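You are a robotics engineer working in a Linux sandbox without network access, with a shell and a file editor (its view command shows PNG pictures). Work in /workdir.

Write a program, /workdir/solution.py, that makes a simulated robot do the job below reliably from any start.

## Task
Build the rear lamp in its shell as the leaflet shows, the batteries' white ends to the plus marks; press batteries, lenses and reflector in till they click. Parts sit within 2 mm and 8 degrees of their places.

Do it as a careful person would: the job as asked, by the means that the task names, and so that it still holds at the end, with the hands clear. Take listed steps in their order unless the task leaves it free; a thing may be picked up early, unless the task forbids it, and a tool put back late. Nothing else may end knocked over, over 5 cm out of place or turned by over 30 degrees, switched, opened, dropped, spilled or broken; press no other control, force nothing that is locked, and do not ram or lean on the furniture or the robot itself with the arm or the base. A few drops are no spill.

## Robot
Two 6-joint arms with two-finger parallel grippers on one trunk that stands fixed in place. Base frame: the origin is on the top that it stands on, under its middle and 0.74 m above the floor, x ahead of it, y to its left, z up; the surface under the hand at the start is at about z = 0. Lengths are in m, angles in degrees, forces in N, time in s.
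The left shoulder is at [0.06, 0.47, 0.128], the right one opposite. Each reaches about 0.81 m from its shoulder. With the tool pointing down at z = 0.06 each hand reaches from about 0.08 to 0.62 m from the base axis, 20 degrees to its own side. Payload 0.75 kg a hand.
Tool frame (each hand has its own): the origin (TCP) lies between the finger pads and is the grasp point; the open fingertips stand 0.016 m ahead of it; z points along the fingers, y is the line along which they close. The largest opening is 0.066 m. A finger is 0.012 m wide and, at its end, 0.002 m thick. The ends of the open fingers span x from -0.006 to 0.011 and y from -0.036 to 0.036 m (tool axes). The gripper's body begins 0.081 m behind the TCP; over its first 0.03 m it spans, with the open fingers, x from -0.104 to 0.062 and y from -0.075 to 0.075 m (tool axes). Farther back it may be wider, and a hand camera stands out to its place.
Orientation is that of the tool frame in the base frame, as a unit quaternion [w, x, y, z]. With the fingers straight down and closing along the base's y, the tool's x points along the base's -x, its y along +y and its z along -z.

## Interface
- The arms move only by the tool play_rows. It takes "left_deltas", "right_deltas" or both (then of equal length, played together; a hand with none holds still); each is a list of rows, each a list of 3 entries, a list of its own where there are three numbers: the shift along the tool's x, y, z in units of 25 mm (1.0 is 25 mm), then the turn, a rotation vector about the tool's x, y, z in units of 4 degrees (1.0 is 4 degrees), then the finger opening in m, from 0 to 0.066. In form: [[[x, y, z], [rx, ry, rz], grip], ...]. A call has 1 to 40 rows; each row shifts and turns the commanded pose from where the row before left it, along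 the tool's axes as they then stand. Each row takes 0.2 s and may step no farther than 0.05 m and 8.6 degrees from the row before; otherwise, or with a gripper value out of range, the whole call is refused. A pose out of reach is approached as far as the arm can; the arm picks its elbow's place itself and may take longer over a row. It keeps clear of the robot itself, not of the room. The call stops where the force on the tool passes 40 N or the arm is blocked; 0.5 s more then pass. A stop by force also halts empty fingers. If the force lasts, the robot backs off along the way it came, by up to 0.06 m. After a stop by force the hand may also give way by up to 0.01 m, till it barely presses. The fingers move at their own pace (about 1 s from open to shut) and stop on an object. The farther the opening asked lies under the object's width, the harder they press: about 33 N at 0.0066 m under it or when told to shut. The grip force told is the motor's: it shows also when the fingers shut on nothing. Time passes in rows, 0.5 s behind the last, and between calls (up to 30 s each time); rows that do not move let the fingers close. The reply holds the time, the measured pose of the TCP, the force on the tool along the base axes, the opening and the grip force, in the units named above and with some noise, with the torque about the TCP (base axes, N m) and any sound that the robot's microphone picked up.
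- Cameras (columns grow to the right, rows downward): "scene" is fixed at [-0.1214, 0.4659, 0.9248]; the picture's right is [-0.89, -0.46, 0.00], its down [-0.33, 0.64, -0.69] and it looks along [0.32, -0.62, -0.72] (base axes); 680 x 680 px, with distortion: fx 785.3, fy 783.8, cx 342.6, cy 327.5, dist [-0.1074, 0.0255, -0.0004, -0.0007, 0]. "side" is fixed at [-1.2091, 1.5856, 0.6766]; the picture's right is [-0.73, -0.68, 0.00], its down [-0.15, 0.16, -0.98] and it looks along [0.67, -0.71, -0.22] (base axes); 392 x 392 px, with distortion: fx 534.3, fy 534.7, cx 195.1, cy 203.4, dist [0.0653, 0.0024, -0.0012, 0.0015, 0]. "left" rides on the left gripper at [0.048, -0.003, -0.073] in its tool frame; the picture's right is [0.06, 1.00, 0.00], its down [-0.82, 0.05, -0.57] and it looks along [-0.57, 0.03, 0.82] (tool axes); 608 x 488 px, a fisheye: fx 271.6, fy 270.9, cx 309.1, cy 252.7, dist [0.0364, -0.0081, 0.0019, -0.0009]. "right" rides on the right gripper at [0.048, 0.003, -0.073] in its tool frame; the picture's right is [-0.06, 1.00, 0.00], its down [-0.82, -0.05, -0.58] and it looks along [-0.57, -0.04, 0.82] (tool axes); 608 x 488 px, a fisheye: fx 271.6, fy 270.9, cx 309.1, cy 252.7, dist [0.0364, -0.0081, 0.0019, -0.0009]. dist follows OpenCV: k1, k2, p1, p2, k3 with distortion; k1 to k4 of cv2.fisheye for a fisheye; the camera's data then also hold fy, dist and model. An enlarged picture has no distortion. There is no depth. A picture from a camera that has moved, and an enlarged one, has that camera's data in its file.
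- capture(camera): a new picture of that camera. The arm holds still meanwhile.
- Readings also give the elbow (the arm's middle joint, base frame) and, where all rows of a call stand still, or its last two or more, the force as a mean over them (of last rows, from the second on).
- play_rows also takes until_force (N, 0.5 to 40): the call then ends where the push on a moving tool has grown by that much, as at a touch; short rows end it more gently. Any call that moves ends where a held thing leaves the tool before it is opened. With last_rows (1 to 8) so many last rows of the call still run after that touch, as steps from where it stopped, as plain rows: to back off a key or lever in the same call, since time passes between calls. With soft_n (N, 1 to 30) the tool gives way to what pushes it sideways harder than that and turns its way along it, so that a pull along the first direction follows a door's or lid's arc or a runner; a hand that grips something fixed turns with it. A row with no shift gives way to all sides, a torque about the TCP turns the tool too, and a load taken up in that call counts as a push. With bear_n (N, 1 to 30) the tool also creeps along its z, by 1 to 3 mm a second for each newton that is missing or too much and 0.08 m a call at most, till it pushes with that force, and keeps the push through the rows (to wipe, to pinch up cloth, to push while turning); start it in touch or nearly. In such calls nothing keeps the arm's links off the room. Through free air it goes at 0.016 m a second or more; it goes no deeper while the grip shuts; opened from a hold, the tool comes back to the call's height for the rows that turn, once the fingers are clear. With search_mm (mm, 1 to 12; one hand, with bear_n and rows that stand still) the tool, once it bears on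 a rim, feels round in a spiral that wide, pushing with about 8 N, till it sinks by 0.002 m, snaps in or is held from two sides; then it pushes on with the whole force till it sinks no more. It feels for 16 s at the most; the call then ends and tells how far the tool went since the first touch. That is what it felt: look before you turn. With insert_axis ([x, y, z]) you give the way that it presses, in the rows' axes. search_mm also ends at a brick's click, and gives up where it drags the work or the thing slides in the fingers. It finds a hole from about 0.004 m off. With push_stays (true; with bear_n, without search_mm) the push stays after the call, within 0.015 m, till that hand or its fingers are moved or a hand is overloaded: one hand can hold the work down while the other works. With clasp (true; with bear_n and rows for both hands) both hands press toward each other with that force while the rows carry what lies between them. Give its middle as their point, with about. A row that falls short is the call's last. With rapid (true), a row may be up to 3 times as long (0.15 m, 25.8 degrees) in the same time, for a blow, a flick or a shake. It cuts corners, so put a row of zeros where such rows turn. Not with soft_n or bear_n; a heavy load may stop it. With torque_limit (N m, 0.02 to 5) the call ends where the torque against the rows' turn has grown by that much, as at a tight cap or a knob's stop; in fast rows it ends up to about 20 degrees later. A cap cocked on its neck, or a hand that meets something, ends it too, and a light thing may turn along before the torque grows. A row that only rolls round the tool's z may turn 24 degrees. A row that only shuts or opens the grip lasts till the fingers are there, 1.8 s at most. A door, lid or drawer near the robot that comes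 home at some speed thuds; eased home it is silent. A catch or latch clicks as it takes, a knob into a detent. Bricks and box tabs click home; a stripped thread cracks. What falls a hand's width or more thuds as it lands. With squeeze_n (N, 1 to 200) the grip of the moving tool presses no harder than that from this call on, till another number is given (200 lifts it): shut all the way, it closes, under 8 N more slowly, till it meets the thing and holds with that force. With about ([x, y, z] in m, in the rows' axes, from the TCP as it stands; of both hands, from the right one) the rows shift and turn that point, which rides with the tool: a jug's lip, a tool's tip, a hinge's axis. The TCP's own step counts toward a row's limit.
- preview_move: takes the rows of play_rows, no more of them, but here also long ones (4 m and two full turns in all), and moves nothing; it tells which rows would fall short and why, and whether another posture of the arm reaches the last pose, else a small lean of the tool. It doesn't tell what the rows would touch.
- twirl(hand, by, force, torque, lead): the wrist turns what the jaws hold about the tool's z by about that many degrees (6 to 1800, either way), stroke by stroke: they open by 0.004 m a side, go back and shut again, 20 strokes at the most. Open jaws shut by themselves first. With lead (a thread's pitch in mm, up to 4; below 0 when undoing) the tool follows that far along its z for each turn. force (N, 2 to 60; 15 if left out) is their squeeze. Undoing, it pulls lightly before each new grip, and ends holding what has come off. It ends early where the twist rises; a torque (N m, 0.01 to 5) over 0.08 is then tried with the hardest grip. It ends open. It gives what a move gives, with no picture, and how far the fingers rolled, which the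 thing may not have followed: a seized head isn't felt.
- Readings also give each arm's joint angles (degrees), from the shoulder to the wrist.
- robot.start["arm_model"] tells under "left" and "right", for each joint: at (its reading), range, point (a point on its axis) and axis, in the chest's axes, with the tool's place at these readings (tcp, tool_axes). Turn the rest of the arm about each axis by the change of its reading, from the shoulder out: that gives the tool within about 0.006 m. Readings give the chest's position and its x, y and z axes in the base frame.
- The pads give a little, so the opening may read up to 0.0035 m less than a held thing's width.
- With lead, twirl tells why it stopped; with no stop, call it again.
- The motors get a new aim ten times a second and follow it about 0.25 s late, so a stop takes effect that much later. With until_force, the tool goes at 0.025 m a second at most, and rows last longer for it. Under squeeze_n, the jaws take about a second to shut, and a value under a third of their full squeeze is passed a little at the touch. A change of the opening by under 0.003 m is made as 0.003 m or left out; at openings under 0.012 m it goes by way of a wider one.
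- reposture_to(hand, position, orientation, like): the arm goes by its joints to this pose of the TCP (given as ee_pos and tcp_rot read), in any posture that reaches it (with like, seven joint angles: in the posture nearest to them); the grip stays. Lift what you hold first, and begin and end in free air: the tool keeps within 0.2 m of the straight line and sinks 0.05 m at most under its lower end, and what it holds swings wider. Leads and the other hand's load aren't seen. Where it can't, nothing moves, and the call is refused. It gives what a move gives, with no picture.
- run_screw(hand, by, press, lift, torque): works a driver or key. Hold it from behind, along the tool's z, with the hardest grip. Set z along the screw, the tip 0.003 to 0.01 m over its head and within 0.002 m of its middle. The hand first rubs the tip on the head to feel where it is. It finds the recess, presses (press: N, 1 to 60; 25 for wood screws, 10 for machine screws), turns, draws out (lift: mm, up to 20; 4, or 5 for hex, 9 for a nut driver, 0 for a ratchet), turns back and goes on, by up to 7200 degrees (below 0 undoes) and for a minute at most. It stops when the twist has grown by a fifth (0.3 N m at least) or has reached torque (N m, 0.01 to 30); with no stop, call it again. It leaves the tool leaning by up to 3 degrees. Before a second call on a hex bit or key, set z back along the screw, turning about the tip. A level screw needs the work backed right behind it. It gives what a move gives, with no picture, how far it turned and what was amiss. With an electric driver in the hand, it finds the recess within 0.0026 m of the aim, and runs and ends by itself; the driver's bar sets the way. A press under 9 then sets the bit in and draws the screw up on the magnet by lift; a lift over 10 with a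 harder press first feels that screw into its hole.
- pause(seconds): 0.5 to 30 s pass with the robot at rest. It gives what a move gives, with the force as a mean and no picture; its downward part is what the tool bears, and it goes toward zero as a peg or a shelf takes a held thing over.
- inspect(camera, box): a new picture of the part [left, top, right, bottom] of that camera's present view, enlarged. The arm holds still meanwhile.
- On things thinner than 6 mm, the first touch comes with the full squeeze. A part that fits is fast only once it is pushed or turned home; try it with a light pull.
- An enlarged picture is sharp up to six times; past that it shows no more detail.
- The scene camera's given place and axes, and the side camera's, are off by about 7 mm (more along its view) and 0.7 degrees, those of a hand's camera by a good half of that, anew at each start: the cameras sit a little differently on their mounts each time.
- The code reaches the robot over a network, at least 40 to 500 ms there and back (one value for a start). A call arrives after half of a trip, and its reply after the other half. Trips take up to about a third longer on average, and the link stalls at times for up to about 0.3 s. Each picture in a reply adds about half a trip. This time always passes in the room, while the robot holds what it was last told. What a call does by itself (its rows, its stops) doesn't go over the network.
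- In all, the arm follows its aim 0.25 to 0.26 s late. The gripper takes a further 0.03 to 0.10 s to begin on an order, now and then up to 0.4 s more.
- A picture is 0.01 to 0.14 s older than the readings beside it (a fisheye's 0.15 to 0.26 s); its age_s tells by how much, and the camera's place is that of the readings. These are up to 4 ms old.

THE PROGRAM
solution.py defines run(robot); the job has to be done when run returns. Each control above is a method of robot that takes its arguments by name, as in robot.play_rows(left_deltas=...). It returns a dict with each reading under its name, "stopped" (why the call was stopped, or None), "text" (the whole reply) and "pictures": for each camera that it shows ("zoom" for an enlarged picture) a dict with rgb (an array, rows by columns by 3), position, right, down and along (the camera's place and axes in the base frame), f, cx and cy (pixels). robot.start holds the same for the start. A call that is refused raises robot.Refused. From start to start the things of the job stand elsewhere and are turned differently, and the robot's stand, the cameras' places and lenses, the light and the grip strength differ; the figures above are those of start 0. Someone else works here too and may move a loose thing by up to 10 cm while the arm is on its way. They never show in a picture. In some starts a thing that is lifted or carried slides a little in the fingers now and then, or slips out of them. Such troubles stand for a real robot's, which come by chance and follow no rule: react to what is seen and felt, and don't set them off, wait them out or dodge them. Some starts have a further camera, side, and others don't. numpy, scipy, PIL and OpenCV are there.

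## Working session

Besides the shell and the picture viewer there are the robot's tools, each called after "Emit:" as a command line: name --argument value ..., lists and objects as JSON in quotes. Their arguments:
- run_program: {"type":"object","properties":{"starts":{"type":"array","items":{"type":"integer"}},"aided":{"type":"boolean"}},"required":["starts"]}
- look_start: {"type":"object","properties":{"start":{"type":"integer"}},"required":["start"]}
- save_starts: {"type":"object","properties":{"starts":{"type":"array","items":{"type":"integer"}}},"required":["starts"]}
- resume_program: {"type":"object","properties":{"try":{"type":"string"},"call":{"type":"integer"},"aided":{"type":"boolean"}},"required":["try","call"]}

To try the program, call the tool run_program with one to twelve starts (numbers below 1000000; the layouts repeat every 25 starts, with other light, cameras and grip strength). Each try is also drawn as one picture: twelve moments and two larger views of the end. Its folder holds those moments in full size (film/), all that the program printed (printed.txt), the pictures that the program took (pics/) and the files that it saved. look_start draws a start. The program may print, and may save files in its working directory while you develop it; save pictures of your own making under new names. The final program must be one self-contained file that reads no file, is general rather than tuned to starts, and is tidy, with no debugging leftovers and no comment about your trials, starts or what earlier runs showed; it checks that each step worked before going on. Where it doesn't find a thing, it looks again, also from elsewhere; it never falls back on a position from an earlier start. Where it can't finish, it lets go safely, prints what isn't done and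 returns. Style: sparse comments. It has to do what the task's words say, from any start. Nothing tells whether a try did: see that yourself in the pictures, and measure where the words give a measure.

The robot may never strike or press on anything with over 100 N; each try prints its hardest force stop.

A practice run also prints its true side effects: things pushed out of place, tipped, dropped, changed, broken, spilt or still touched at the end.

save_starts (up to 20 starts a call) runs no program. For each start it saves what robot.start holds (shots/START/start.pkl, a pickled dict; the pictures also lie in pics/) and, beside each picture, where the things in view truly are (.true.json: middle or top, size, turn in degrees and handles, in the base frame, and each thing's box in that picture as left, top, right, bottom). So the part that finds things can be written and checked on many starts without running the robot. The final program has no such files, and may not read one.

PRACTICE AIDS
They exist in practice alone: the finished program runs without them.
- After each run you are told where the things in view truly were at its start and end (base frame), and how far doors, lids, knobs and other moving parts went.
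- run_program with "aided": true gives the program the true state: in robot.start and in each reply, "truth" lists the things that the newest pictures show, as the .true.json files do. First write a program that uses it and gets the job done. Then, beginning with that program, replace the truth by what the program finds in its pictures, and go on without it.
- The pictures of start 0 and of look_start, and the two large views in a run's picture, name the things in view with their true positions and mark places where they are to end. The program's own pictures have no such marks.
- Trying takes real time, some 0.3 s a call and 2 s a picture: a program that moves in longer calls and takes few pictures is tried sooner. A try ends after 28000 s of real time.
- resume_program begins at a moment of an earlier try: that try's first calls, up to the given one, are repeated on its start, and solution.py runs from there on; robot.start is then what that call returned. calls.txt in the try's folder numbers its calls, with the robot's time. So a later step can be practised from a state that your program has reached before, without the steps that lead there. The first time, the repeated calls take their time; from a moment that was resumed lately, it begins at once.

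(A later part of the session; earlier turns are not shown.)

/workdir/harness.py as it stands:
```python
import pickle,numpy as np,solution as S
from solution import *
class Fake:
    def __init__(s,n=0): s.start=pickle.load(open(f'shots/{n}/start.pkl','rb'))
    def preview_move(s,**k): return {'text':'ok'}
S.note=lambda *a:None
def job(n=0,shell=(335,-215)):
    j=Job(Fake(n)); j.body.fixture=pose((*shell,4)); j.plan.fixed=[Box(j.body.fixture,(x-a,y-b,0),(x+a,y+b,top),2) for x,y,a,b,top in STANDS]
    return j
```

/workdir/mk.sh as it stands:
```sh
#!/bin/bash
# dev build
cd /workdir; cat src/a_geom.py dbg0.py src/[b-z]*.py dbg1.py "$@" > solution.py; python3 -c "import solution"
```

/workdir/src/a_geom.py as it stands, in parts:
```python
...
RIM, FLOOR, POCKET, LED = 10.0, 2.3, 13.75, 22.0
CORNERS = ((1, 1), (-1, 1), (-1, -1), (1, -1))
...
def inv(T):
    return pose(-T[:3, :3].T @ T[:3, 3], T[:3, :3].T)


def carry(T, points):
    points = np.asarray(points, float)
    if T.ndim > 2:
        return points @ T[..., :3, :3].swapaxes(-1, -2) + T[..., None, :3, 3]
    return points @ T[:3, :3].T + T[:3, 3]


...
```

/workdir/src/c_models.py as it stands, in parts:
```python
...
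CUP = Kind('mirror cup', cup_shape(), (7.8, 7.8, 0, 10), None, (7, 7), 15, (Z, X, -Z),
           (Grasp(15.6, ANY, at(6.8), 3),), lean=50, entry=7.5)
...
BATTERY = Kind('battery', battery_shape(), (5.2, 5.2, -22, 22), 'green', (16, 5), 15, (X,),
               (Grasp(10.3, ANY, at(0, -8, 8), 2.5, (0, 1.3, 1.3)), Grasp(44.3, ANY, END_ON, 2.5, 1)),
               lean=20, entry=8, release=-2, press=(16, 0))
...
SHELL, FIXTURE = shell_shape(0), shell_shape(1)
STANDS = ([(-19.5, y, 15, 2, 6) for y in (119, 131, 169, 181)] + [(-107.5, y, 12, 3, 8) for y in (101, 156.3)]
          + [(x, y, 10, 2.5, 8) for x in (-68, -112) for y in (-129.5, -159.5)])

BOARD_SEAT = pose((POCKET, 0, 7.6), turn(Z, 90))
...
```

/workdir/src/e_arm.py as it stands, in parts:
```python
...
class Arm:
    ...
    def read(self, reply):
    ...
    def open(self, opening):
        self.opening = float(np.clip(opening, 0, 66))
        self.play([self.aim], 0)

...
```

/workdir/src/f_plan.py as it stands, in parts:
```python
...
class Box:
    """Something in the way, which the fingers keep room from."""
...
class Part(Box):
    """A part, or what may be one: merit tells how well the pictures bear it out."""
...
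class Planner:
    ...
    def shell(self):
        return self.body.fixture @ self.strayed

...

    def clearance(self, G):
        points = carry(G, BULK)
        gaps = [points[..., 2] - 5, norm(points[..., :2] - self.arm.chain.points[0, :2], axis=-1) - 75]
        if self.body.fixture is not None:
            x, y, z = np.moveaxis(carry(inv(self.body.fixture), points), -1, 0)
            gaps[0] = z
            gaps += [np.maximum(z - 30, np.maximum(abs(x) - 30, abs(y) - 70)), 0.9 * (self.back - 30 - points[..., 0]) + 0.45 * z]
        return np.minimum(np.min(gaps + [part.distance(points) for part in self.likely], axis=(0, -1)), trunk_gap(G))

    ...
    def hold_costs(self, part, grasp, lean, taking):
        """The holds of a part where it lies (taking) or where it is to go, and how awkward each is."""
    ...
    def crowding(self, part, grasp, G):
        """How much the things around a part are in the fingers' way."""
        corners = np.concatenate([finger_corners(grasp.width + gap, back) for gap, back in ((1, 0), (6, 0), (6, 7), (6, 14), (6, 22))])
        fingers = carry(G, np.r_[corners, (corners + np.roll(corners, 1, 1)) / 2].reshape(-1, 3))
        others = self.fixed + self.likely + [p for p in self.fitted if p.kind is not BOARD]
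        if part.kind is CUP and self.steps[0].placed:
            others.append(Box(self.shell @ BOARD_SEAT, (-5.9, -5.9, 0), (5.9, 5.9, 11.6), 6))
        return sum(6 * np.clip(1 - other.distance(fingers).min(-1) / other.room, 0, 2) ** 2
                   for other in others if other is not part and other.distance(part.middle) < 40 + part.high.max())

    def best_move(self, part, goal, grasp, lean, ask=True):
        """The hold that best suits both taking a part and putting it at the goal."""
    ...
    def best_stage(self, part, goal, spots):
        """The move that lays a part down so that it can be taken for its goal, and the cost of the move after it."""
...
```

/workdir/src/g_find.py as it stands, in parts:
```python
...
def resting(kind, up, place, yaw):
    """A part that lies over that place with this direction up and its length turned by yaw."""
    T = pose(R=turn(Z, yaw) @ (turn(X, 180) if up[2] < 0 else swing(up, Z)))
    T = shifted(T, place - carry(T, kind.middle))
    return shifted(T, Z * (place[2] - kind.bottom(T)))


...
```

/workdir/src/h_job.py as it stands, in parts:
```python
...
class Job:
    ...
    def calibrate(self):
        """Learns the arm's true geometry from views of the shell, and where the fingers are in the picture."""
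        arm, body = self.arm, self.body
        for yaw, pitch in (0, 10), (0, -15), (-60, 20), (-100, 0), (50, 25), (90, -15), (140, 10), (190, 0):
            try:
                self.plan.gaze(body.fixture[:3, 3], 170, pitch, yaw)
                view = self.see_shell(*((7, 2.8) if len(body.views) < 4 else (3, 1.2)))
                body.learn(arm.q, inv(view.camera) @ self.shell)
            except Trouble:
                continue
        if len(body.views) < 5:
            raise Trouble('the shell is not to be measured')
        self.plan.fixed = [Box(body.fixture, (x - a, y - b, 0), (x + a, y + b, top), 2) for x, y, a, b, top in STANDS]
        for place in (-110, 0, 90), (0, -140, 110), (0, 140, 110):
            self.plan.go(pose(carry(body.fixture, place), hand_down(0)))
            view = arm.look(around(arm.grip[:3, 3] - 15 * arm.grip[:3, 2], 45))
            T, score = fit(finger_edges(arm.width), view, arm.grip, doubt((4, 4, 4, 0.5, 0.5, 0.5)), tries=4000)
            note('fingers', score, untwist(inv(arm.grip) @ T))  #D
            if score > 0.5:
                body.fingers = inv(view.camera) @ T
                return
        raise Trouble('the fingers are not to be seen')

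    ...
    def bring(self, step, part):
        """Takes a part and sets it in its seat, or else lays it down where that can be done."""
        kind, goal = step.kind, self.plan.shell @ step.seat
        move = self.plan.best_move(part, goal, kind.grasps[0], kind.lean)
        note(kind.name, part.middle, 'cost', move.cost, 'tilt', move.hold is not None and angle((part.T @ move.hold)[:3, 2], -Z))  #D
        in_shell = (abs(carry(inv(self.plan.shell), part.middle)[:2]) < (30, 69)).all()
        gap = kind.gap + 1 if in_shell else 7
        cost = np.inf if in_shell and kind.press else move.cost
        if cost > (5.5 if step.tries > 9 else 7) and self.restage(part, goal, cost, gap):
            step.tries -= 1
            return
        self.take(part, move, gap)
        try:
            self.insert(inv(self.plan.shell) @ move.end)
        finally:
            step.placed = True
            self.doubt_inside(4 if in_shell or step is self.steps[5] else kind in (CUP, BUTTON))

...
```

View /workdir/v/a.png

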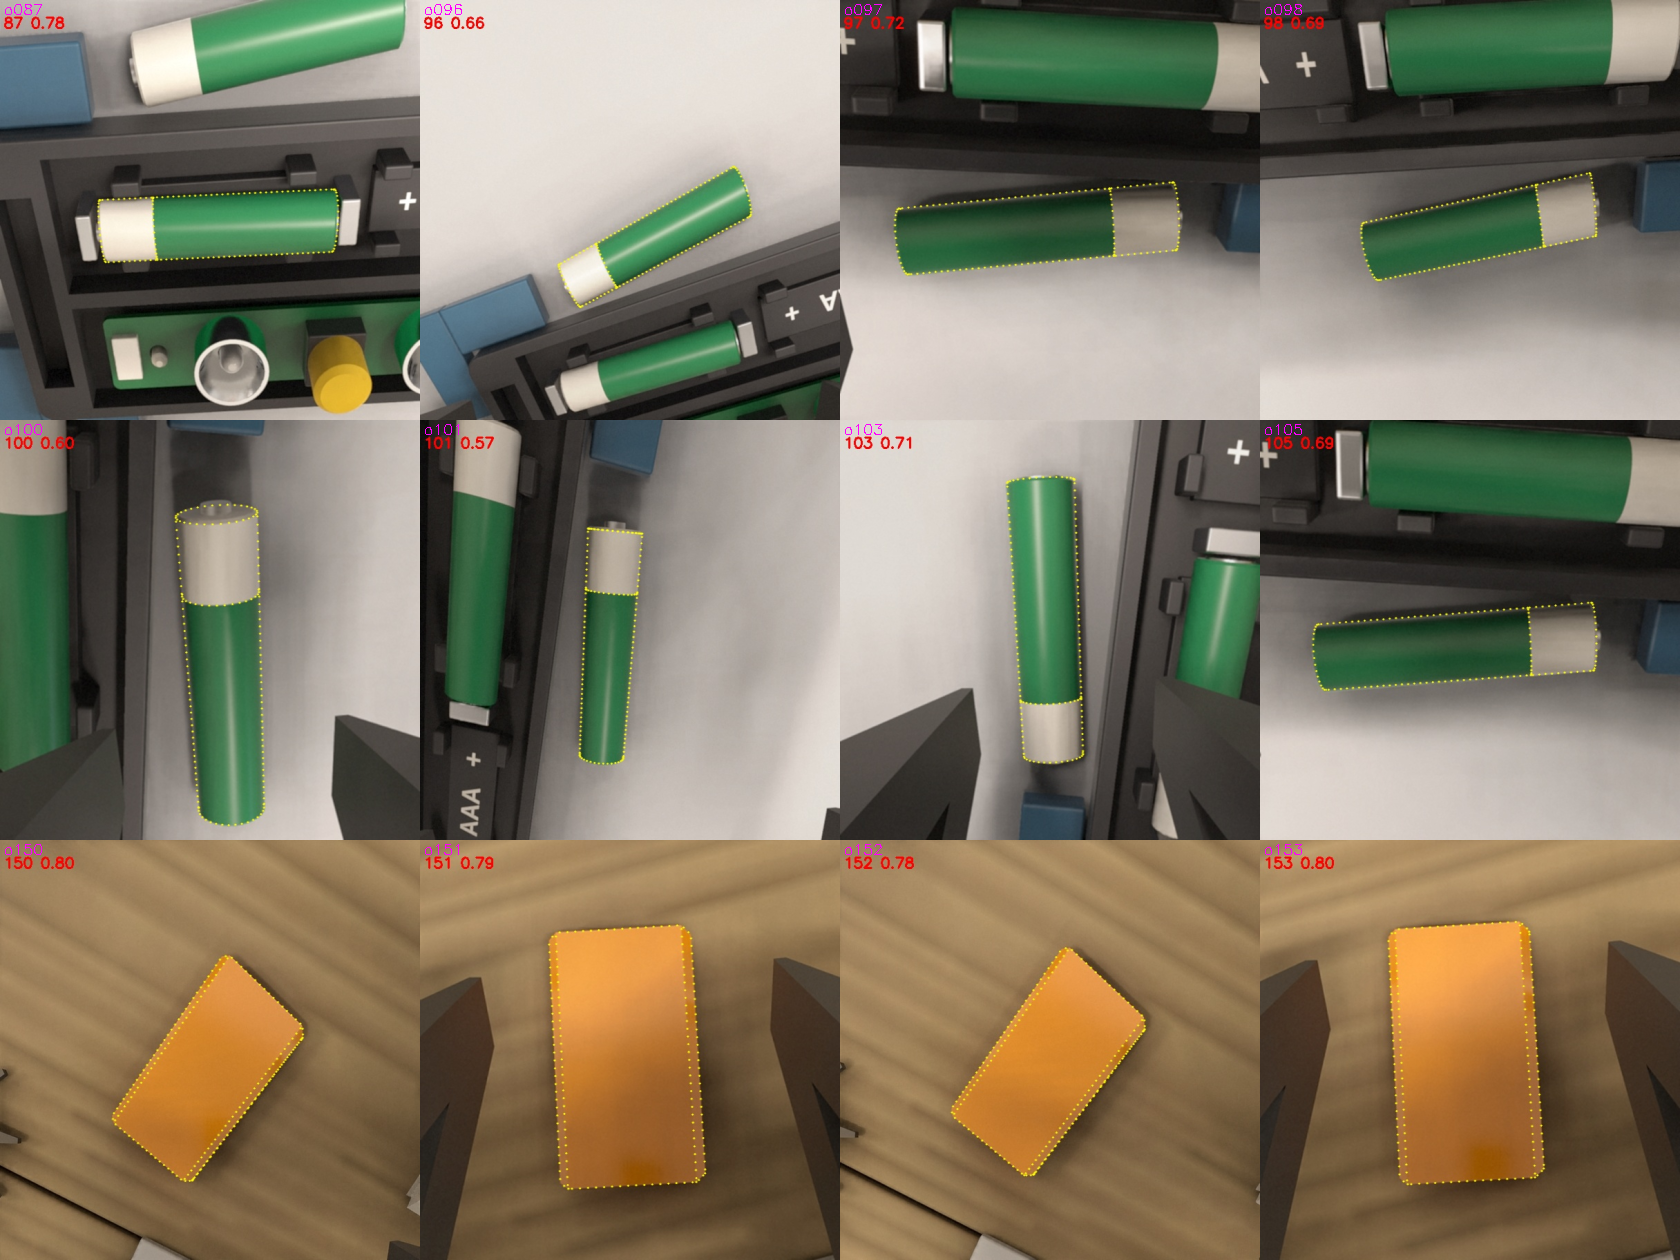

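```bash
cd /workdir; python3 - <<'E'
p='src/c_models.py'; s=open(p).read()
s=s.replace('''STANDS = ([(-19.5, y, 15, 2, 6) for y in (119, 131, 169, 181)] + [(-107.5, y, 12, 3, 8) for y in (101, 156.3)]
          + [(x, y, 10, 2.5, 8) for x in (-68, -112) for y in (-129.5, -159.5)])
''','''# The blocks on the mat, from the fixture's middle: x, y, half length, half width and height.
BLOCKS = ([(-19.5, y, 15, 2, 6) for y in (119, 131, 169, 181)] + [(-107.5, y, 12, 3, 8) for y in (101, 156.3)]
          + [(x, y, 10, 2.5, 8) for x in (-68, -112) for y in (-129.5, -159.5)]
          + [(26.5 * x, 62.5 * y, 14.5, 17.5, 6) for x, y in CORNERS])
''')
open(p,'w').write(s)
p='src/f_plan.py'; s=open(p).read()
s=s.replace('''    def clearance(self, G):''','''    def in_shell(self, part):
        return (abs(carry(inv(self.shell), part.middle)[:2]) < (30, 69)).all()

    def clearance(self, G):''')
s=s.replace('''        if part.kind is CUP and self.steps[0].placed:
''','''        if not self.in_shell(part):
            others.append(Box(self.shell, (-29, -68, 0), (29, 68, RIM), 3))
        elif part.kind is CUP and self.steps[0].placed:
''')
open(p,'w').write(s)
p='src/h_job.py'; s=open(p).read()
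s=s.replace("in STANDS]","in BLOCKS]")
s=s.replace("in_shell = (abs(carry(inv(self.plan.shell), part.middle)[:2]) < (30, 69)).all()","in_shell = self.plan.in_shell(part)")
open(p,'w').write(s)
E
sed -i 's/STANDS/BLOCKS/' harness.py; ./mk.sh; python3 - <<'E'
from harness import *
j=job(1,(330.5,-212))
for x in (283,288,291,293,295):
    T=resting(BATTERY,X,np.array([x,-227.,4]),7); p=Part(BATTERY,T)
    goal=j.plan.shell@j.steps[5].seat
    m=j.plan.best_move(p,goal,BATTERY.grasps[0],20)
    st,after=j.plan.best_stage(p,goal,[np.array([401,-352,5.])])
    print(x,T[:3,2],'direct %.2f'%m.cost,m.hold[:3,3],'stage %.2f %.2f'%(st.cost,after),st.grasp.width)
for s in j.steps:
    G,c=j.plan.hold_costs(Part(s.kind,j.plan.shell@s.seat),s.kind.grasps[0],s.kind.lean,False); print(s.kind.name,np.sort(c.ravel())[:3]); s.placed=True
E
```

```text
283 [-0.99 -0.12  0.  ] direct 0.00 [-2.5  0.   0. ] stage 0.00 0.00 10.3
288 [-0.99 -0.12  0.  ] direct 0.00 [-2.5  0.   0. ] stage 0.00 0.00 10.3
291 [-0.99 -0.12  0.  ] direct 0.08 [-2.49  0.   -0.22] stage 0.08 0.00 10.3
293 [-0.99 -0.12  0.  ] direct 1.55 [-2.41  0.   -0.65] stage 1.55 0.00 10.3
295 [-0.99 -0.12  0.  ] direct 2.60 [-2.5  0.   8. ] stage 2.60 0.00 10.3
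circuit board [0. 0. 0.]
mirror cup [0. 0. 0.]
mirror cup [0. 0. 0.]
button [0. 0. 0.]
battery [0.   0.   0.03]
battery [0.   0.   0.03]
lamp lens [0.   0.   0.03]
reflector [0.   0.   0.03]
side lens [1.07 1.5  1.5 ]
side lens [1.07 1.5  1.5 ]
```

```bash
cd /workdir; python3 - <<'E'
from harness import *
j=job(1,(330.5,-212))
for x,y in product((283,286,288,291,293,295),(-227,-205)):
    T=resting(BATTERY,X,np.array([x,y,4.]),97); p=Part(BATTERY,T)
    goal=j.plan.shell@j.steps[5].seat
    m=j.plan.best_move(p,goal,BATTERY.grasps[0],20)
    st,after=j.plan.best_stage(p,goal,[np.array([401,-352,5.])])
    print(x,y,T[:3,2],'direct %.2f'%m.cost,m.hold[:3,3],'stage %.2f %.2f'%(st.cost,after),st.grasp.width,st.hold[:3,3])
E
```

```text
283 -227 [ 0.12 -0.99  0.  ] direct 0.00 [-2.5  0.   0. ] stage 0.00 0.00 10.3 [-2.5  0.   0. ]
283 -205 [ 0.12 -0.99  0.  ] direct 0.00 [-2.5  0.  -0. ] stage 0.00 0.00 10.3 [-2.5  0.  -0. ]
286 -227 [ 0.12 -0.99  0.  ] direct 0.18 [-2.5  0.   0. ] stage 0.25 0.00 10.3 [-2.5  0.   0. ]
286 -205 [ 0.12 -0.99  0.  ] direct 0.18 [-2.5  0.  -0. ] stage 0.25 0.00 10.3 [-2.5  0.  -0. ]
288 -227 [ 0.12 -0.99  0.  ] direct 2.32 [-2.41 -0.65  0.  ] stage 2.00 0.00 44.3 [-2.5  0.   0. ]
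288 -205 [ 0.12 -0.99  0.  ] direct 2.32 [-2.41 -0.65  0.  ] stage 2.00 0.00 44.3 [-2.5  0.  -0. ]
291 -227 [ 0.12 -0.99  0.  ] direct 7.26 [-2.5  0.   0. ] stage 3.42 0.00 44.3 [-2.41 -0.65  0.  ]
291 -205 [ 0.12 -0.99  0.  ] direct 7.26 [-2.5  0.  -0. ] stage 3.42 0.00 44.3 [-2.41 -0.65  0.  ]
293 -227 [ 0.12 -0.99  0.  ] direct 11.88 [-2.5  0.  -8. ] stage 8.28 0.00 44.3 [-2.49 -0.22 -0.  ]
293 -205 [ 0.12 -0.99  0.  ] direct 11.88 [-2.5  0.  -8. ] stage 8.28 0.00 44.3 [-2.49 -0.22 -0.  ]
295 -227 [ 0.12 -0.99  0.  ] direct 19.83 [-2.46 -0.   -8.43] stage 15.82 0.00 44.3 [-2.46  0.43  0.  ]
295 -205 [ 0.12 -0.99  0.  ] direct 19.83 [-2.46 -0.   -8.43] stage 15.82 0.00 44.3 [-2.46  0.43 -0.  ]
```

Emit:
run_program --starts '[25,27,28,29,30,31,32,34]' --aided true

```text
start 25: the program ran to its end; ended at 1207 s after 623 calls; force stops 1, the hardest at 44 N; side effects: none; picture: runs/034_start25/film.png
truly, at the start (base frame, m): circuit board middle [0.253, -0.012, 0.013], turned -26.0 degrees; mirror cup middle [0.438, -0.322, 0.009], turned 26.0 degrees; mirror cup middle [0.179, -0.326, 0.005], turned 88.0 degrees; lamp button middle [0.076, -0.182, 0.006], turned -29.0 degrees; battery middle [0.219, -0.313, 0.009], turned -84.0 degrees; side lens middle [0.474, -0.04, 0.006], turned 0.0 degrees; battery middle [0.353, -0.329, 0.009], turned -89.0 degrees; side lens middle [0.298, -0.357, 0.007], turned -84.0 degrees; lamp lens middle [0.385, -0.08, 0.015], turned -17.0 degrees; reflector middle [0.146, -0.24, 0.011], turned -67.0 degrees; new jockey wheel middle [0.238, 0.355, 0.015], turned -90.0 degrees; cage plate middle [0.44, 0.222, 0.014], turned -90.0 degrees; new jockey wheel middle [0.238, 0.27, 0.015], turned -90.0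 degrees; leaflet middle [0.629, 0.25, 0.133], turned -90.0 degrees; lamp shell middle [0.33, -0.21, 0.012], turned -90.0 degrees; thumb nut middle [0.277, 0.188, 0.013], turned -90.0 degrees
truly, at the end (base frame, m): circuit board middle [0.344, -0.21, 0.018], turned -90.0 degrees; mirror cup middle [0.344, -0.188, 0.019], turned -78.0 degrees; mirror cup middle [0.344, -0.231, 0.019], turned -61.0 degrees; lamp button middle [0.344, -0.21, 0.027], turned -164.0 degrees; battery middle [0.317, -0.185, 0.017], turned -90.0 degrees; side lens middle [0.331, -0.271, 0.018], turned -90.0 degrees; battery middle [0.317, -0.234, 0.016], turned -90.0 degrees; side lens middle [0.331, -0.148, 0.018], turned 90.0 degrees; lamp lens middle [0.344, -0.209, 0.018], turned -90.0 degrees; reflector middle [0.317, -0.209, 0.018], turned 90.0 degrees; lamp shell middle [0.331, -0.209, 0.012], turned -90.0 degrees; new jockey wheel middle [0.238, 0.355, 0.015], turned -90.0 degrees; leaflet middle [0.619, -0.235, 0.133], turned -94.0 degrees; cage plate middle [0.44, 0.222, 0.014], turned -90.0 degrees; new jockey wheel middle [0.238, 0.27, 0.015], turned -90.0 degrees; scrap tray middle [0.295, 0.082, 0.011], turned -90.0 degrees
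Trying again: the arm stopped: stopped in row 6 (right hand): the force on the tool passed its limit at 44 N (the readings are from after the stop); the commanded pose is now the measured one.
The rear lamp is built.

start 27: the program ran to its end; ended at 1103 s after 585 calls; force stops 0; side effects: none; picture: runs/034_start27/film.png
truly, at the start (base frame, m): circuit board middle [0.082, -0.211, 0.006], turned 137.0 degrees; mirror cup middle [0.443, -0.344, 0.009], turned -110.0 degrees; mirror cup middle [0.283, -0.39, 0.009], turned 85.0 degrees; lamp button middle [0.26, -0.136, 0.01], turned -77.0 degrees; battery middle [0.218, -0.355, 0.014], turned -90.0 degrees; side lens middle [0.254, -0.024, 0.007], turned -104.0 degrees; battery middle [0.373, -0.366, 0.009], turned -92.0 degrees; side lens middle [0.418, -0.226, 0.007], turned 38.0 degrees; lamp lens middle [0.128, -0.045, 0.011], turned 144.0 degrees; reflector middle [0.413, -0.091, 0.015], turned 117.0 degrees; new jockey wheel middle [0.238, 0.355, 0.015], turned -90.0 degrees; cage plate middle [0.44, 0.222, 0.014], turned -90.0 degrees; new jockey wheel middle [0.238, 0.27, 0.015], turned -90.0 degrees; leaflet middle [0.629, 0.25, 0.133], turned -90.0 degrees; lamp shell middle [0.33, -0.21, 0.012], turned -90.0 degrees; leaflet middle [0.603, -0.259, 0.133], turned -97.0 degrees
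truly, at the end (base frame, m): circuit board middle [0.344, -0.21, 0.018], turned -90.0 degrees; mirror cup middle [0.344, -0.188, 0.019], turned 27.0 degrees; mirror cup middle [0.345, -0.232, 0.019], turned 160.0 degrees; lamp button middle [0.344, -0.21, 0.027], turned -46.0 degrees; battery middle [0.317, -0.234, 0.016], turned -90.0 degrees; side lens middle [0.331, -0.148, 0.018], turned 90.0 degrees; battery middle [0.317, -0.185, 0.016], turned -90.0 degrees; side lens middle [0.33, -0.271, 0.018], turned -90.0 degrees; lamp lens middle [0.344, -0.21, 0.018], turned -90.0 degrees; reflector middle [0.317, -0.21, 0.018], turned 90.0 degrees; lamp shell middle [0.33, -0.21, 0.012], turned -90.0 degrees; leaflet middle [0.603, -0.259, 0.133], turned -97.0 degrees; new jockey wheel middle [0.238, 0.355, 0.015], turned -90.0 degrees; scrap tray middle [0.295, 0.082, 0.011], turned -90.0 degrees; worn jockey wheel middle [0.47, 0.053, 0.003], turned -90.0 degrees; cage plate middle [0.44, 0.222, 0.014], turned -90.0 degrees
The rear lamp is built.

start 28: the program ran to its end; ended at 1136 s after 584 calls; force stops 0; side effects: none; picture: runs/034_start28/film.png
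truly, at the start (base frame, m): circuit board middle [0.217, -0.177, 0.01], turned 11.0 degrees; mirror cup middle [0.272, -0.503, 0.005], turned -94.0 degrees; mirror cup middle [0.14, -0.242, 0.005], turned 170.0 degrees; lamp button middle [0.176, -0.027, 0.006], turned 91.0 degrees; battery middle [0.218, -0.355, 0.014], turned -90.0 degrees; side lens middle [0.096, -0.131, 0.003], turned -174.0 degrees; battery middle [0.257, -0.247, 0.009], turned -119.0 degrees; side lens middle [0.245, -0.119, 0.007], turned -3.0 degrees; lamp lens middle [0.431, 0.021, 0.016], turned -139.0 degrees; reflector middle [0.38, -0.41, 0.015], turned -63.0 degrees; lamp shell middle [0.33, -0.21, 0.012], turned -90.0 degrees; new jockey wheel middle [0.238, 0.355, 0.015], turned -90.0 degrees; cage plate middle [0.44, 0.222, 0.014], turned -90.0 degrees; new jockey wheel middle [0.238, 0.27, 0.015], turned -90.0 degrees; leaflet middle [0.629, 0.25, 0.133], turned -90.0 degrees; leaflet middle [0.605, -0.225, 0.133], turned -87.0 degrees
truly, at the end (base frame, m): circuit board middle [0.344, -0.209, 0.018], turned -90.0 degrees; mirror cup middle [0.344, -0.187, 0.019], turned 12.0 degrees; mirror cup middle [0.344, -0.231, 0.019], turned -145.0 degrees; lamp button middle [0.344, -0.209, 0.027], turned 140.0 degrees; battery middle [0.317, -0.185, 0.016], turned -90.0 degrees; side lens middle [0.33, -0.148, 0.018], turned 90.0 degrees; battery middle [0.317, -0.234, 0.016], turned -90.0 degrees; side lens middle [0.33, -0.271, 0.018], turned -90.0 degrees; lamp lens middle [0.344, -0.21, 0.018], turned 90.0 degrees; reflector middle [0.317, -0.21, 0.018], turned -90.0 degrees; lamp shell middle [0.33, -0.21, 0.012], turned -90.0 degrees; leaflet middle [0.605, -0.225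, 0.133], turned -87.0 degrees; scrap tray middle [0.295, 0.082, 0.011], turned -90.0 degrees; worn jockey wheel middle [0.47, 0.053, 0.003], turned -90.0 degrees; new jockey wheel middle [0.238, 0.355, 0.015], turned -90.0 degrees; cage plate middle [0.44, 0.222, 0.014], turned -90.0 degrees
The rear lamp is built.

start 29: the program ran to its end; ended at 1068 s after 547 calls; force stops 0; side effects: none; picture: runs/034_start29/film.png
truly, at the start (base frame, m): circuit board middle [0.232, -0.092, 0.018], turned 78.0 degrees; mirror cup middle [0.128, -0.049, 0.005], turned -144.0 degrees; mirror cup middle [0.136, -0.097, 0.005], turned 41.0 degrees; lamp button middle [0.414, -0.373, 0.01], turned -170.0 degrees; battery middle [0.22, -0.287, 0.009], turned -99.0 degrees; side lens middle [0.428, -0.178, 0.007], turned -60.0 degrees; battery middle [0.262, -0.355, 0.014], turned -90.0 degrees; side lens middle [0.419, -0.319, 0.007], turned 28.0 degrees; lamp lens middle [0.393, -0.033, 0.015], turned 40.0 degrees; reflector middle [0.345, -0.376, 0.015], turned 58.0 degrees; new jockey wheel middle [0.238, 0.355, 0.015], turned -90.0 degrees; cage plate middle [0.44, 0.222, 0.014], turned -90.0 degrees; new jockey wheel middle [0.238, 0.27, 0.015], turned -90.0 degrees; leaflet middle [0.629, 0.25, 0.133], turned -90.0 degrees; thumb nut middle [0.277, 0.188, 0.013], turned -90.0 degrees; lamp shell middle [0.33, -0.21, 0.012], turned -90.0 degrees
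truly, at the end (base frame, m): circuit board middle [0.345, -0.209, 0.018], turned -90.0 degrees; mirror cup middle [0.344, -0.231, 0.019], turned -173.0 degrees; mirror cup middle [0.345, -0.187, 0.019], turned -94.0 degrees; lamp button middle [0.345, -0.209, 0.027], turned 54.0 degrees; battery middle [0.317, -0.234, 0.016], turned -90.0 degrees; side lens middle [0.331, -0.148, 0.018], turned 90.0 degrees; battery middle [0.317, -0.185, 0.016], turned -90.0 degrees; side lens middle [0.331, -0.271, 0.018], turned -90.0 degrees; lamp lens middle [0.344, -0.209, 0.018], turned 90.0 degrees; reflector middle [0.317, -0.209, 0.018], turned -90.0 degrees; lamp shell middle [0.331, -0.209, 0.012], turned -90.0 degrees; new jockey wheel middle [0.238, 0.355, 0.015], turned -90.0 degrees; leaflet middle [0.607, -0.235, 0.133], turned -86.0 degrees; cage plate middle [0.44, 0.222, 0.014], turned -90.0 degrees; new jockey wheel middle [0.238, 0.27, 0.015], turned -90.0 degrees; scrap tray middle [0.295, 0.082, 0.011], turned -90.0 degrees
The rear lamp is built.

start 30: the program ran to its end; ended at 1041 s after 660 calls; force stops 0; side effects: none; picture: runs/034_start30/film.png
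truly, at the start (base frame, m): circuit board middle [0.229, -0.167, 0.01], turned -24.0 degrees; mirror cup middle [0.135, -0.376, 0.005], turned 42.0 degrees; mirror cup middle [0.355, -0.359, 0.009], turned 85.0 degrees; lamp button middle [0.425, -0.157, 0.01], turned 107.0 degrees; battery middle [0.239, -0.281, 0.009], turned -68.0 degrees; side lens middle [0.094, -0.117, 0.003], turned 32.0 degrees; battery middle [0.279, -0.346, 0.009], turned -88.0 degrees; side lens middle [0.4, -0.33, 0.007], turned 157.0 degrees; lamp lens middle [0.373, -0.044, 0.015], turned -53.0 degrees; reflector middle [0.394, -0.442, 0.014], turned 56.0 degrees; lamp shell middle [0.33, -0.21, 0.012], turned -90.0 degrees; new jockey wheel middle [0.238, 0.355, 0.015], turned -90.0 degrees; cage plate middle [0.44, 0.222, 0.014], turned -90.0 degrees; new jockey wheel middle [0.238, 0.27, 0.015], turned -90.0 degrees; leaflet middle [0.629, 0.25, 0.133], turned -90.0 degrees; thumb nut middle [0.277, 0.188, 0.013], turned -90.0 degrees
truly, at the end (base frame, m): circuit board middle [0.344, -0.209, 0.018], turned -90.0 degrees; lamp button middle [0.344, -0.209, 0.027], turned -88.0 degrees; side lens middle [0.331, -0.148, 0.018], turned 90.0 degrees; side lens middle [0.33, -0.271, 0.018], turned -90.0 degrees; lamp lens middle [0.344, -0.209, 0.018], turned -90.0 degrees; reflector middle [0.317, -0.209, 0.018], turned 90.0 degrees; lamp shell middle [0.33, -0.209, 0.012], turned -90.0 degrees; new jockey wheel middle [0.238, 0.355, 0.015], turned -90.0 degrees; leaflet middle [0.61, -0.261, 0.133], turned -91.0 degrees; scrap tray middle [0.295, 0.082, 0.011], turned -90.0 degrees; worn jockey wheel middle [0.47, 0.053, 0.003], turned -90.0 degrees; cage plate middle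 [0.44, 0.222, 0.014], turned -90.0 degrees; new jockey wheel middle [0.238, 0.27, 0.015], turned -90.0 degrees; leaflet middle [0.629, 0.25, 0.133], turned -90.0 degrees; thumb nut middle [0.277, 0.188, 0.013], turned -90.0 degrees; worn jockey wheel middle [0.47, 0.115, 0.003], turned -90.0 degrees
The rear lamp is built.

start 31: the program ran to its end; ended at 1082 s after 619 calls; force stops 0; side effects: none; picture: runs/034_start31/film.png
truly, at the start (base frame, m): circuit board middle [0.205, -0.034, 0.01], turned 38.0 degrees; mirror cup middle [0.391, -0.229, 0.009], turned -144.0 degrees; mirror cup middle [0.122, -0.089, 0.005], turned 42.0 degrees; lamp button middle [0.245, -0.326, 0.01], turned -89.0 degrees; battery middle [0.218, -0.364, 0.014], turned -90.0 degrees; side lens middle [0.259, -0.256, 0.007], turned 61.0 degrees; battery middle [0.315, -0.363, 0.009], turned -113.0 degrees; side lens middle [0.261, -0.187, 0.007], turned 42.0 degrees; lamp lens middle [0.419, -0.131, 0.015], turned -95.0 degrees; reflector middle [0.051, -0.276, 0.011], turned 97.0 degrees; leaflet middle [0.586, -0.268, 0.133], turned -89.0 degrees; new jockey wheel middle [0.238, 0.355, 0.015], turned -90.0 degrees; lamp shell middle [0.33, -0.21, 0.012], turned -90.0 degrees; cage plate middle [0.44, 0.222, 0.014], turned -90.0 degrees; new jockey wheel middle [0.238, 0.27, 0.015], turned -90.0 degrees; leaflet middle [0.629, 0.25, 0.133], turned -90.0 degrees
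truly, at the end (base frame, m): circuit board middle [0.344, -0.209, 0.018], turned -90.0 degrees; mirror cup middle [0.344, -0.187, 0.019], turned -9.0 degrees; mirror cup middle [0.344, -0.231, 0.019], turned -20.0 degrees; lamp button middle [0.345, -0.209, 0.027], turned 165.0 degrees; battery middle [0.317, -0.185, 0.016], turned -90.0 degrees; side lens middle [0.33, -0.271, 0.018], turned -90.0 degrees; battery middle [0.317, -0.234, 0.016], turned -90.0 degrees; side lens middle [0.33, -0.148, 0.018], turned 90.0 degrees; lamp lens middle [0.344, -0.21, 0.018], turned -90.0 degrees; reflector middle [0.317, -0.21, 0.018], turned -90.0 degrees; lamp shell middle [0.33, -0.21, 0.012], turned -90.0 degrees; leaflet middle [0.586, -0.268, 0.133], turned -89.0 degrees; scrap tray middle [0.295, 0.082, 0.011], turned -90.0 degrees; worn jockey wheel middle [0.47, 0.053, 0.003], turned -90.0 degrees; new jockey wheel middle [0.238, 0.355, 0.015], turned -90.0 degrees; cage plate middle [0.44, 0.222, 0.014], turned -90.0 degrees
The rear lamp is built.

start 32: the program ran to its end; ended at 979 s after 530 calls; force stops 0; side effects: none; picture: runs/034_start32/film.png
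truly, at the start (base frame, m): circuit board middle [0.387, -0.064, 0.01], turned -7.0 degrees; mirror cup middle [0.38, -0.106, 0.009], turned 36.0 degrees; mirror cup middle [0.348, -0.389, 0.009], turned 172.0 degrees; lamp button middle [0.398, -0.14, 0.01], turned 58.0 degrees; battery middle [0.218, -0.355, 0.014], turned -90.0 degrees; side lens middle [0.369, -0.333, 0.007], turned 118.0 degrees; battery middle [0.25, -0.243, 0.009], turned -55.0 degrees; side lens middle [0.202, -0.157, 0.007], turned -151.0 degrees; lamp lens middle [0.078, -0.189, 0.011], turned 107.0 degrees; reflector middle [0.44, -0.24, 0.015], turned 52.0 degrees; new jockey wheel middle [0.238, 0.355, 0.015], turned -90.0 degrees; lamp shell middle [0.33, -0.21, 0.012], turned -90.0 degrees; leaflet middle [0.633, -0.221, 0.133], turned -89.0 degrees; cage plate middle [0.44, 0.222, 0.014], turned -90.0 degrees; new jockey wheel middle [0.238, 0.27, 0.015], turned -90.0 degrees; leaflet middle [0.629, 0.25, 0.133], turned -90.0 degrees
truly, at the end (base frame, m): circuit board middle [0.344, -0.21, 0.018], turned -90.0 degrees; mirror cup middle [0.344, -0.232, 0.019], turned 156.0 degrees; lamp button middle [0.344, -0.21, 0.027], turned -3.0 degrees; side lens middle [0.33, -0.271, 0.018], turned -90.0 degrees; side lens middle [0.33, -0.148, 0.018], turned 90.0 degrees; lamp lens middle [0.344, -0.21, 0.018], turned 90.0 degrees; reflector middle [0.317, -0.21, 0.018], turned -90.0 degrees; lamp shell middle [0.33, -0.21, 0.012], turned -90.0 degrees; leaflet middle [0.633, -0.221, 0.133], turned -89.0 degrees; scrap tray middle [0.295, 0.082, 0.011], turned -90.0 degrees; worn jockey wheel middle [0.47, 0.053, 0.003], turned -90.0 degrees; new jockey wheel middle [0.238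, 0.355, 0.015], turned -90.0 degrees; cage plate middle [0.44, 0.222, 0.014], turned -90.0 degrees; new jockey wheel middle [0.238, 0.27, 0.015], turned -90.0 degrees; leaflet middle [0.629, 0.25, 0.133], turned -90.0 degrees; worn jockey wheel middle [0.47, 0.115, 0.003], turned -90.0 degrees
The rear lamp is built.

start 34: the program ran to its end; ended at 1305 s after 625 calls; force stops 0; side effects: none; picture: runs/034_start34/film.png
truly, at the start (base frame, m): circuit board middle [0.328, -0.042, 0.016], turned 18.0 degrees; mirror cup middle [0.231, -0.223, 0.009], turned 35.0 degrees; mirror cup middle [0.139, -0.028, 0.005], turned 45.0 degrees; lamp button middle [0.158, -0.191, 0.006], turned 143.0 degrees; battery middle [0.238, -0.288, 0.009], turned -71.0 degrees; side lens middle [0.403, -0.125, 0.007], turned -151.0 degrees; battery middle [0.277, -0.369, 0.009], turned -82.0 degrees; side lens middle [0.123, -0.112, 0.003], turned -107.0 degrees; lamp lens middle [0.086, -0.235, 0.011], turned 81.0 degrees; reflector middle [0.41, -0.462, 0.013], turned 85.0 degrees; lamp shell middle [0.33, -0.21, 0.012], turned -90.0 degrees; new jockey wheel middle [0.238, 0.355, 0.015], turned -90.0 degrees; cage plate middle [0.44, 0.222, 0.014], turned -90.0 degrees; new jockey wheel middle [0.238, 0.27, 0.015], turned -90.0 degrees; leaflet middle [0.629, 0.25, 0.133], turned -90.0 degrees; leaflet middle [0.616, -0.218, 0.133], turned -92.0 degrees
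truly, at the end (base frame, m): circuit board middle [0.344, -0.21, 0.018], turned -90.0 degrees; mirror cup middle [0.344, -0.189, 0.019], turned -163.0 degrees; mirror cup middle [0.344, -0.233, 0.019], turned 45.0 degrees; lamp button middle [0.344, -0.21, 0.027], turned -143.0 degrees; battery middle [0.317, -0.186, 0.016], turned -89.0 degrees; side lens middle [0.33, -0.272, 0.018], turned -90.0 degrees; battery middle [0.317, -0.235, 0.017], turned -90.0 degrees; side lens middle [0.33, -0.149, 0.018], turned 90.0 degrees; lamp lens middle [0.344, -0.21, 0.018], turned 90.0 degrees; reflector middle [0.317, -0.21, 0.018], turned -90.0 degrees; lamp shell middle [0.33, -0.21, 0.012], turned -90.0 degrees; leaflet middle [0.616, -0.218, 0.133], turned -92.0 degrees; new jockey wheel middle [0.238, 0.355, 0.015], turned -90.0 degrees; scrap tray middle [0.295, 0.082, 0.011], turned -90.0 degrees; worn jockey wheel middle [0.47, 0.053, 0.003], turned -90.0 degrees; cage plate middle [0.44, 0.222, 0.014], turned -90.0 degrees
The rear lamp is built.
```

```bash
cd /workdir; python3 lg.py 034 | sed 's/ pv!//g; s/ pv//g; s/mirror //g; s/circuit //g; s/lamp //g' | cut -c1-2200
```

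```text
== 034_start25
........ ? |  19 board c1.01 t6. o.74 w10.8.. e0.5. ? ? |  29 cup c1.17 t15 o.72 w13.5.. e0.2.. ? |  40 cup c0.01 t0. o.71 w14.3.. e0.0.. ? |  51 button c0.01 t0. o.75 w10.5.. e0.0.. ? |  62 battery c0.01 t0. o.67 w9.20.. e0.2 snap. ? |  72 battery c0.66 t13 o.54 w9.20.. snap..... ? |  88 lens c0.17 t1. o.63 w23.2.. e0.8 snap !! 95 the arm stopped: stopped in row 6 (right hand): the force on the tool passed its limit at 44 N (the readings are from after the stop); the commanded pose is now the measured one!!. ? |  97 reflector c0.91 t10 o.57 w23.2.. e7.4 TIGHT 0.80 [ 0.02 -0.09 -0.28 -0.1.. e0.9. snap. ? ? | 114 side lens c4.63 t33 o.65 w38.1.. TIGHT 0.58 [-0.05 -0.23  0.83 -0.1.... e0.7. snap. ? | 135 side lens cinf t89 restage 0.19 4.90 o.80 w38.3 ? ? ? ? | 142 side lens c4.91 t44 o.66 w38.3.. e0.6. snap. END 1203.20.
   shell [0.55 0.63 0.74] fitted [0.55 0.62 0.68] held [0.49 0.56 0.66] fingers ['0.91'] low 305
== 034_start27
........ ? |  19 board c0.27 t4. o.77 w10.7.. e0.2. ? |  28 cup c0.39 t9. o.80 w14.0.. e0.0.. ? |  39 cup c0.02 t0. o.64 w14.0.. e0.1.. ? |  50 button c0.01 t0. o.81 w10.0.. e0.1.. x ? |  61 battery c1.46 t16 o.61 w9.00.. snap. ? |  77 battery c0.11 t3. o.67 w9.00.. snap..... ? |  93 lens c0.20 t1. o.60 w22.7.. e1.4 snap. ? | 102 reflector c0.12 t0. o.71 w23.0.. e0.5. snap. ? ? | 113 side lens cinf t90 restage 0.05 5.12 o.70 w38.2 ? | 117 side lens c5.02 t43 o.73 w38.2... e0.3. snap. ? ? | 130 side lens cinf t89 restage 0.08 4.81 o.76 w38.2 ? | 134 side lens c4.96 t46 o.79 w38.2.. e0.5. snap. END 1099.40.
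   shell [0.53 0.61 0.76] fitted [0.63 0.67 0.72] held [0.55 0.63 0.72] fingers ['0.93'] low 235
== 034_start28
........ ? |  19 board c0.13 t0. o.72 w10.8.. e0.3. ? ? |  29 cup c0.37 t10 o.80 w14.4.. ODD [('cup', [12, -23, 20], 0)] e0.1 ODD [].. ? ? |  41 cup c0.71 t10 o.82 w13.6... ODD [('cup', [11, 18, 21], 1)]. ODD [] e0.1.. ? ? |  57 button cinf t89 restage 0.00 4.51 o.64 w10.4... ? ? |  67 button c4.97 t46 o.75 w10.4.. e0.1.. ? ? ? |  80 battery c0.03 t2. o.52 w9.00.. e4.1 snap. ? |  90 battery c1.48 t16 o.58 w9.00.. e0.7 snap..... ? | 107 lens c0.72 t16 o.61 w23.0.. e0.4 snap. ? | 116 reflector c0.10 t0. o.66 w23.2.. e1.7. snap. ? ? | 127 side lens c5.11 t43 o.71 w38.2... e0.7. snap. ? ? | 141 side lens c4.84 t44 o.85 w38.2.. e0.8. snap. END 1132.50.
   shell [0.54 0.62 0.74] fitted [0.56 0.63 0.69] held [0.47 0.56 0.72] fingers ['0.92'] low 238
== 034_start29
........ ? |  19 board c0.54 t9. o.76 w10.9.. e0.3. ? |  28 cup c0.01 t0. o.71 w13.9.. e0.1.. ? |  39 cup c0.01 t0. o.76 w14.5.. e0.1.. ? |  50 button c0.00 t0. o.78 w10.2.. e0.2.. ? |  61 battery c0.28 t5. o.57 w9.20.. e0.2 snap. ? |  71 battery c0.51 t6. o.67 w9.20.... e0.1 snap..... ? |  92 lens c0.06 t0. o.73 w23.1.. e0.9 snap. ? | 101 reflector c0.04 t0. o.72 w23.1.. e0.9. snap. ? | 111 side lens cinf t90 restage 0.16 4.98 o.75 w38.3 ? | 115 side lens c4.92 t43 o.75 w38.3.. TIGHT 0.70 [-1.36 -0.46  0.94  0.3.. e0.5. snap. ? ? | 133 side lens c4.89 t44 o.76 w38.3.. e0.5. snap. END 1064.70.
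   shell [0.56 0.66 0.76] fitted [0.67 0.67 0.71] held [0.51 0.62 0.72] fingers ['0.93'] low 240
== 034_start30
........ ? |  19 board c0.13 t0. o.81 w10.8.. e0.5. ? |  28 cup cinf t17 restage 3.23 0.00 o.77 w14.4. ? |  33 cup c0.00 t0. o.76 w13.6.. e0.0.. ? |  44 cup c0.00 t0. o.71 w14.0.. e0.1.. ? |  55 button c0.00 t0. o.78 w10.4.. e0.1.. ? |  66 battery c2.84 t7. o.70 w9.00.. snap. ? |  75 battery c0.14 t2. o.59 w9.00.. snap..... ? |  91 lens c0.14 t0. o.70 w23.0.. e1.2 snap. ? | 100 reflector c0.44 t3. o.64 w23.0.. e0.3. snap. ? ? | 111 side lens cinf t89 restage 0.05 4.92 o.80 w38.2 ? ? | 116 side lens c4.91 t44 o.74 w38.2.. e0.5. snap. ? | 128 side lens c5.86 t47 restage 0.27 4.99 o.72 w38.2 ? ? | 133 side lens c4.97 t44 o.70 w38.2.. e0.6. snap. END 1038.00.
   shell [0.61 0.68 0.76] fitted [0.66 0.68 0.73] held [0.43 0.65 0.73] fingers ['0.93'] low 237
== 034_start31
........ ? |  19 board c0.30 t2. o.76 w10.9.. e0.1. ? |  28 cup c0.01 t0. o.72 w14.3.. e0.1.. ? |  39 cup c0.01 t0. o.62 w14.5.. e0.1.. ? |  50 button c0.41 t10 o.82 w10.5.. e0.1.. ? |  61 battery c0.10 t2. o.57 w9.20.. snap. ? |  70 battery c4.13 t17 o.63 w9.20.. e0.3..... snap. ? |  89 lens c0.20 t1. o.66 w22.9.. e3.3 snap. ? |  98 reflector c0.92 t14 o.59 w23.1.. e1.8. snap. x ? ? | 110 side lens c15.75 t50 restage 0.15 5.31 o.74 w38.2 ? ? | 115 side lens c5.36 t44 o.70 w38.2.. e0.7. snap. ? | 130 side lens c7.10 t45 restage 0.08 4.86 o.72 w38.2 ? ? | 135 side lens c4.92 t44 o.68 w38.2.. e0.5. snap. END 1079.10.
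   shell [0.57 0.64 0.77] fitted [0.6  0.64 0.73] held [0.51 0.6  0.73] fingers ['0.93'] low 266
== 034_start32
........ ? |  19 board c0.08 t0. o.80 w10.8.. e0.5. ? |  28 cup c0.00 t0. o.78 w14.4.. e0.2.. ? |  39 cup c0.00 t0. o.80 w13.9.. e0.2.. ? |  50 button c0.00 t0. o.77 w10.3.. e0.1.. ? |  61 battery c0.01 t2. o.55 w9.10.. e0.3 snap. ? |  71 battery c1.32 t16 o.61 w9.10.. snap..... ? |  87 lens c0.89 t5. o.70 w23.0.. e0.3.. snap. ? |  98 reflector c0.09 t2. o.64 w23.0.. e1.8. snap. ? ? | 109 side lens c5.06 t44 o.74 w38.2.. e0.4. snap. ? | 121 side lens c5.09 t46 o.79 w38.2.. e0.5. snap. END 975.90.
   shell [0.56 0.66 0.75] fitted [0.64 0.67 0.74] held [0.58 0.64 0.7 ] fingers ['0.92'] low 248
== 034_start34
........ ? |  19 board c6.53 t8. restage 6.51 0.02 o.75 w10.9.. e0.1. ? |  28 cup c0.02 t0. o.82 w14.3.. e0.1.. ? |  39 cup c0.02 t0. o.70 w13.6.. e0.0.. ? |  50 button c0.01 t0. o.74 w10.2.. e0.1.. ? |  61 battery c5.29 t16 o.70 w9.00.. e0.3. snap. ? |  73 battery c0.28 t6. o.59 w9.00.. e0.3 snap..... ? |  90 lens c0.36 t9. o.73 w23.2.. e1.8 snap. ? |  99 reflector c0.53 t4. o.65 w23.2.. e1.0. snap. ? ? | 110 side lens cinf t89 restage 0.04 5.07 o.80 w38.4 ? ? | 115 side lens c5.26 t45 o.72 w38.4.. TIGHT 0.77 [ 0.2  -0.04 -0.21  0.1.. e0.5. snap. ? | 132 side lens cinf t91 restage 0.02 4.81 o.78 w38.4 ? ? | 137 side lens c5.01 t45 o.71 w38.4.. e0.1. snap. END 1301.60.
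   shell [0.57 0.65 0.76] fitted [0.66 0.68 0.72] held [0.57 0.63 0.74] fingers ['0.93'] low 258
```

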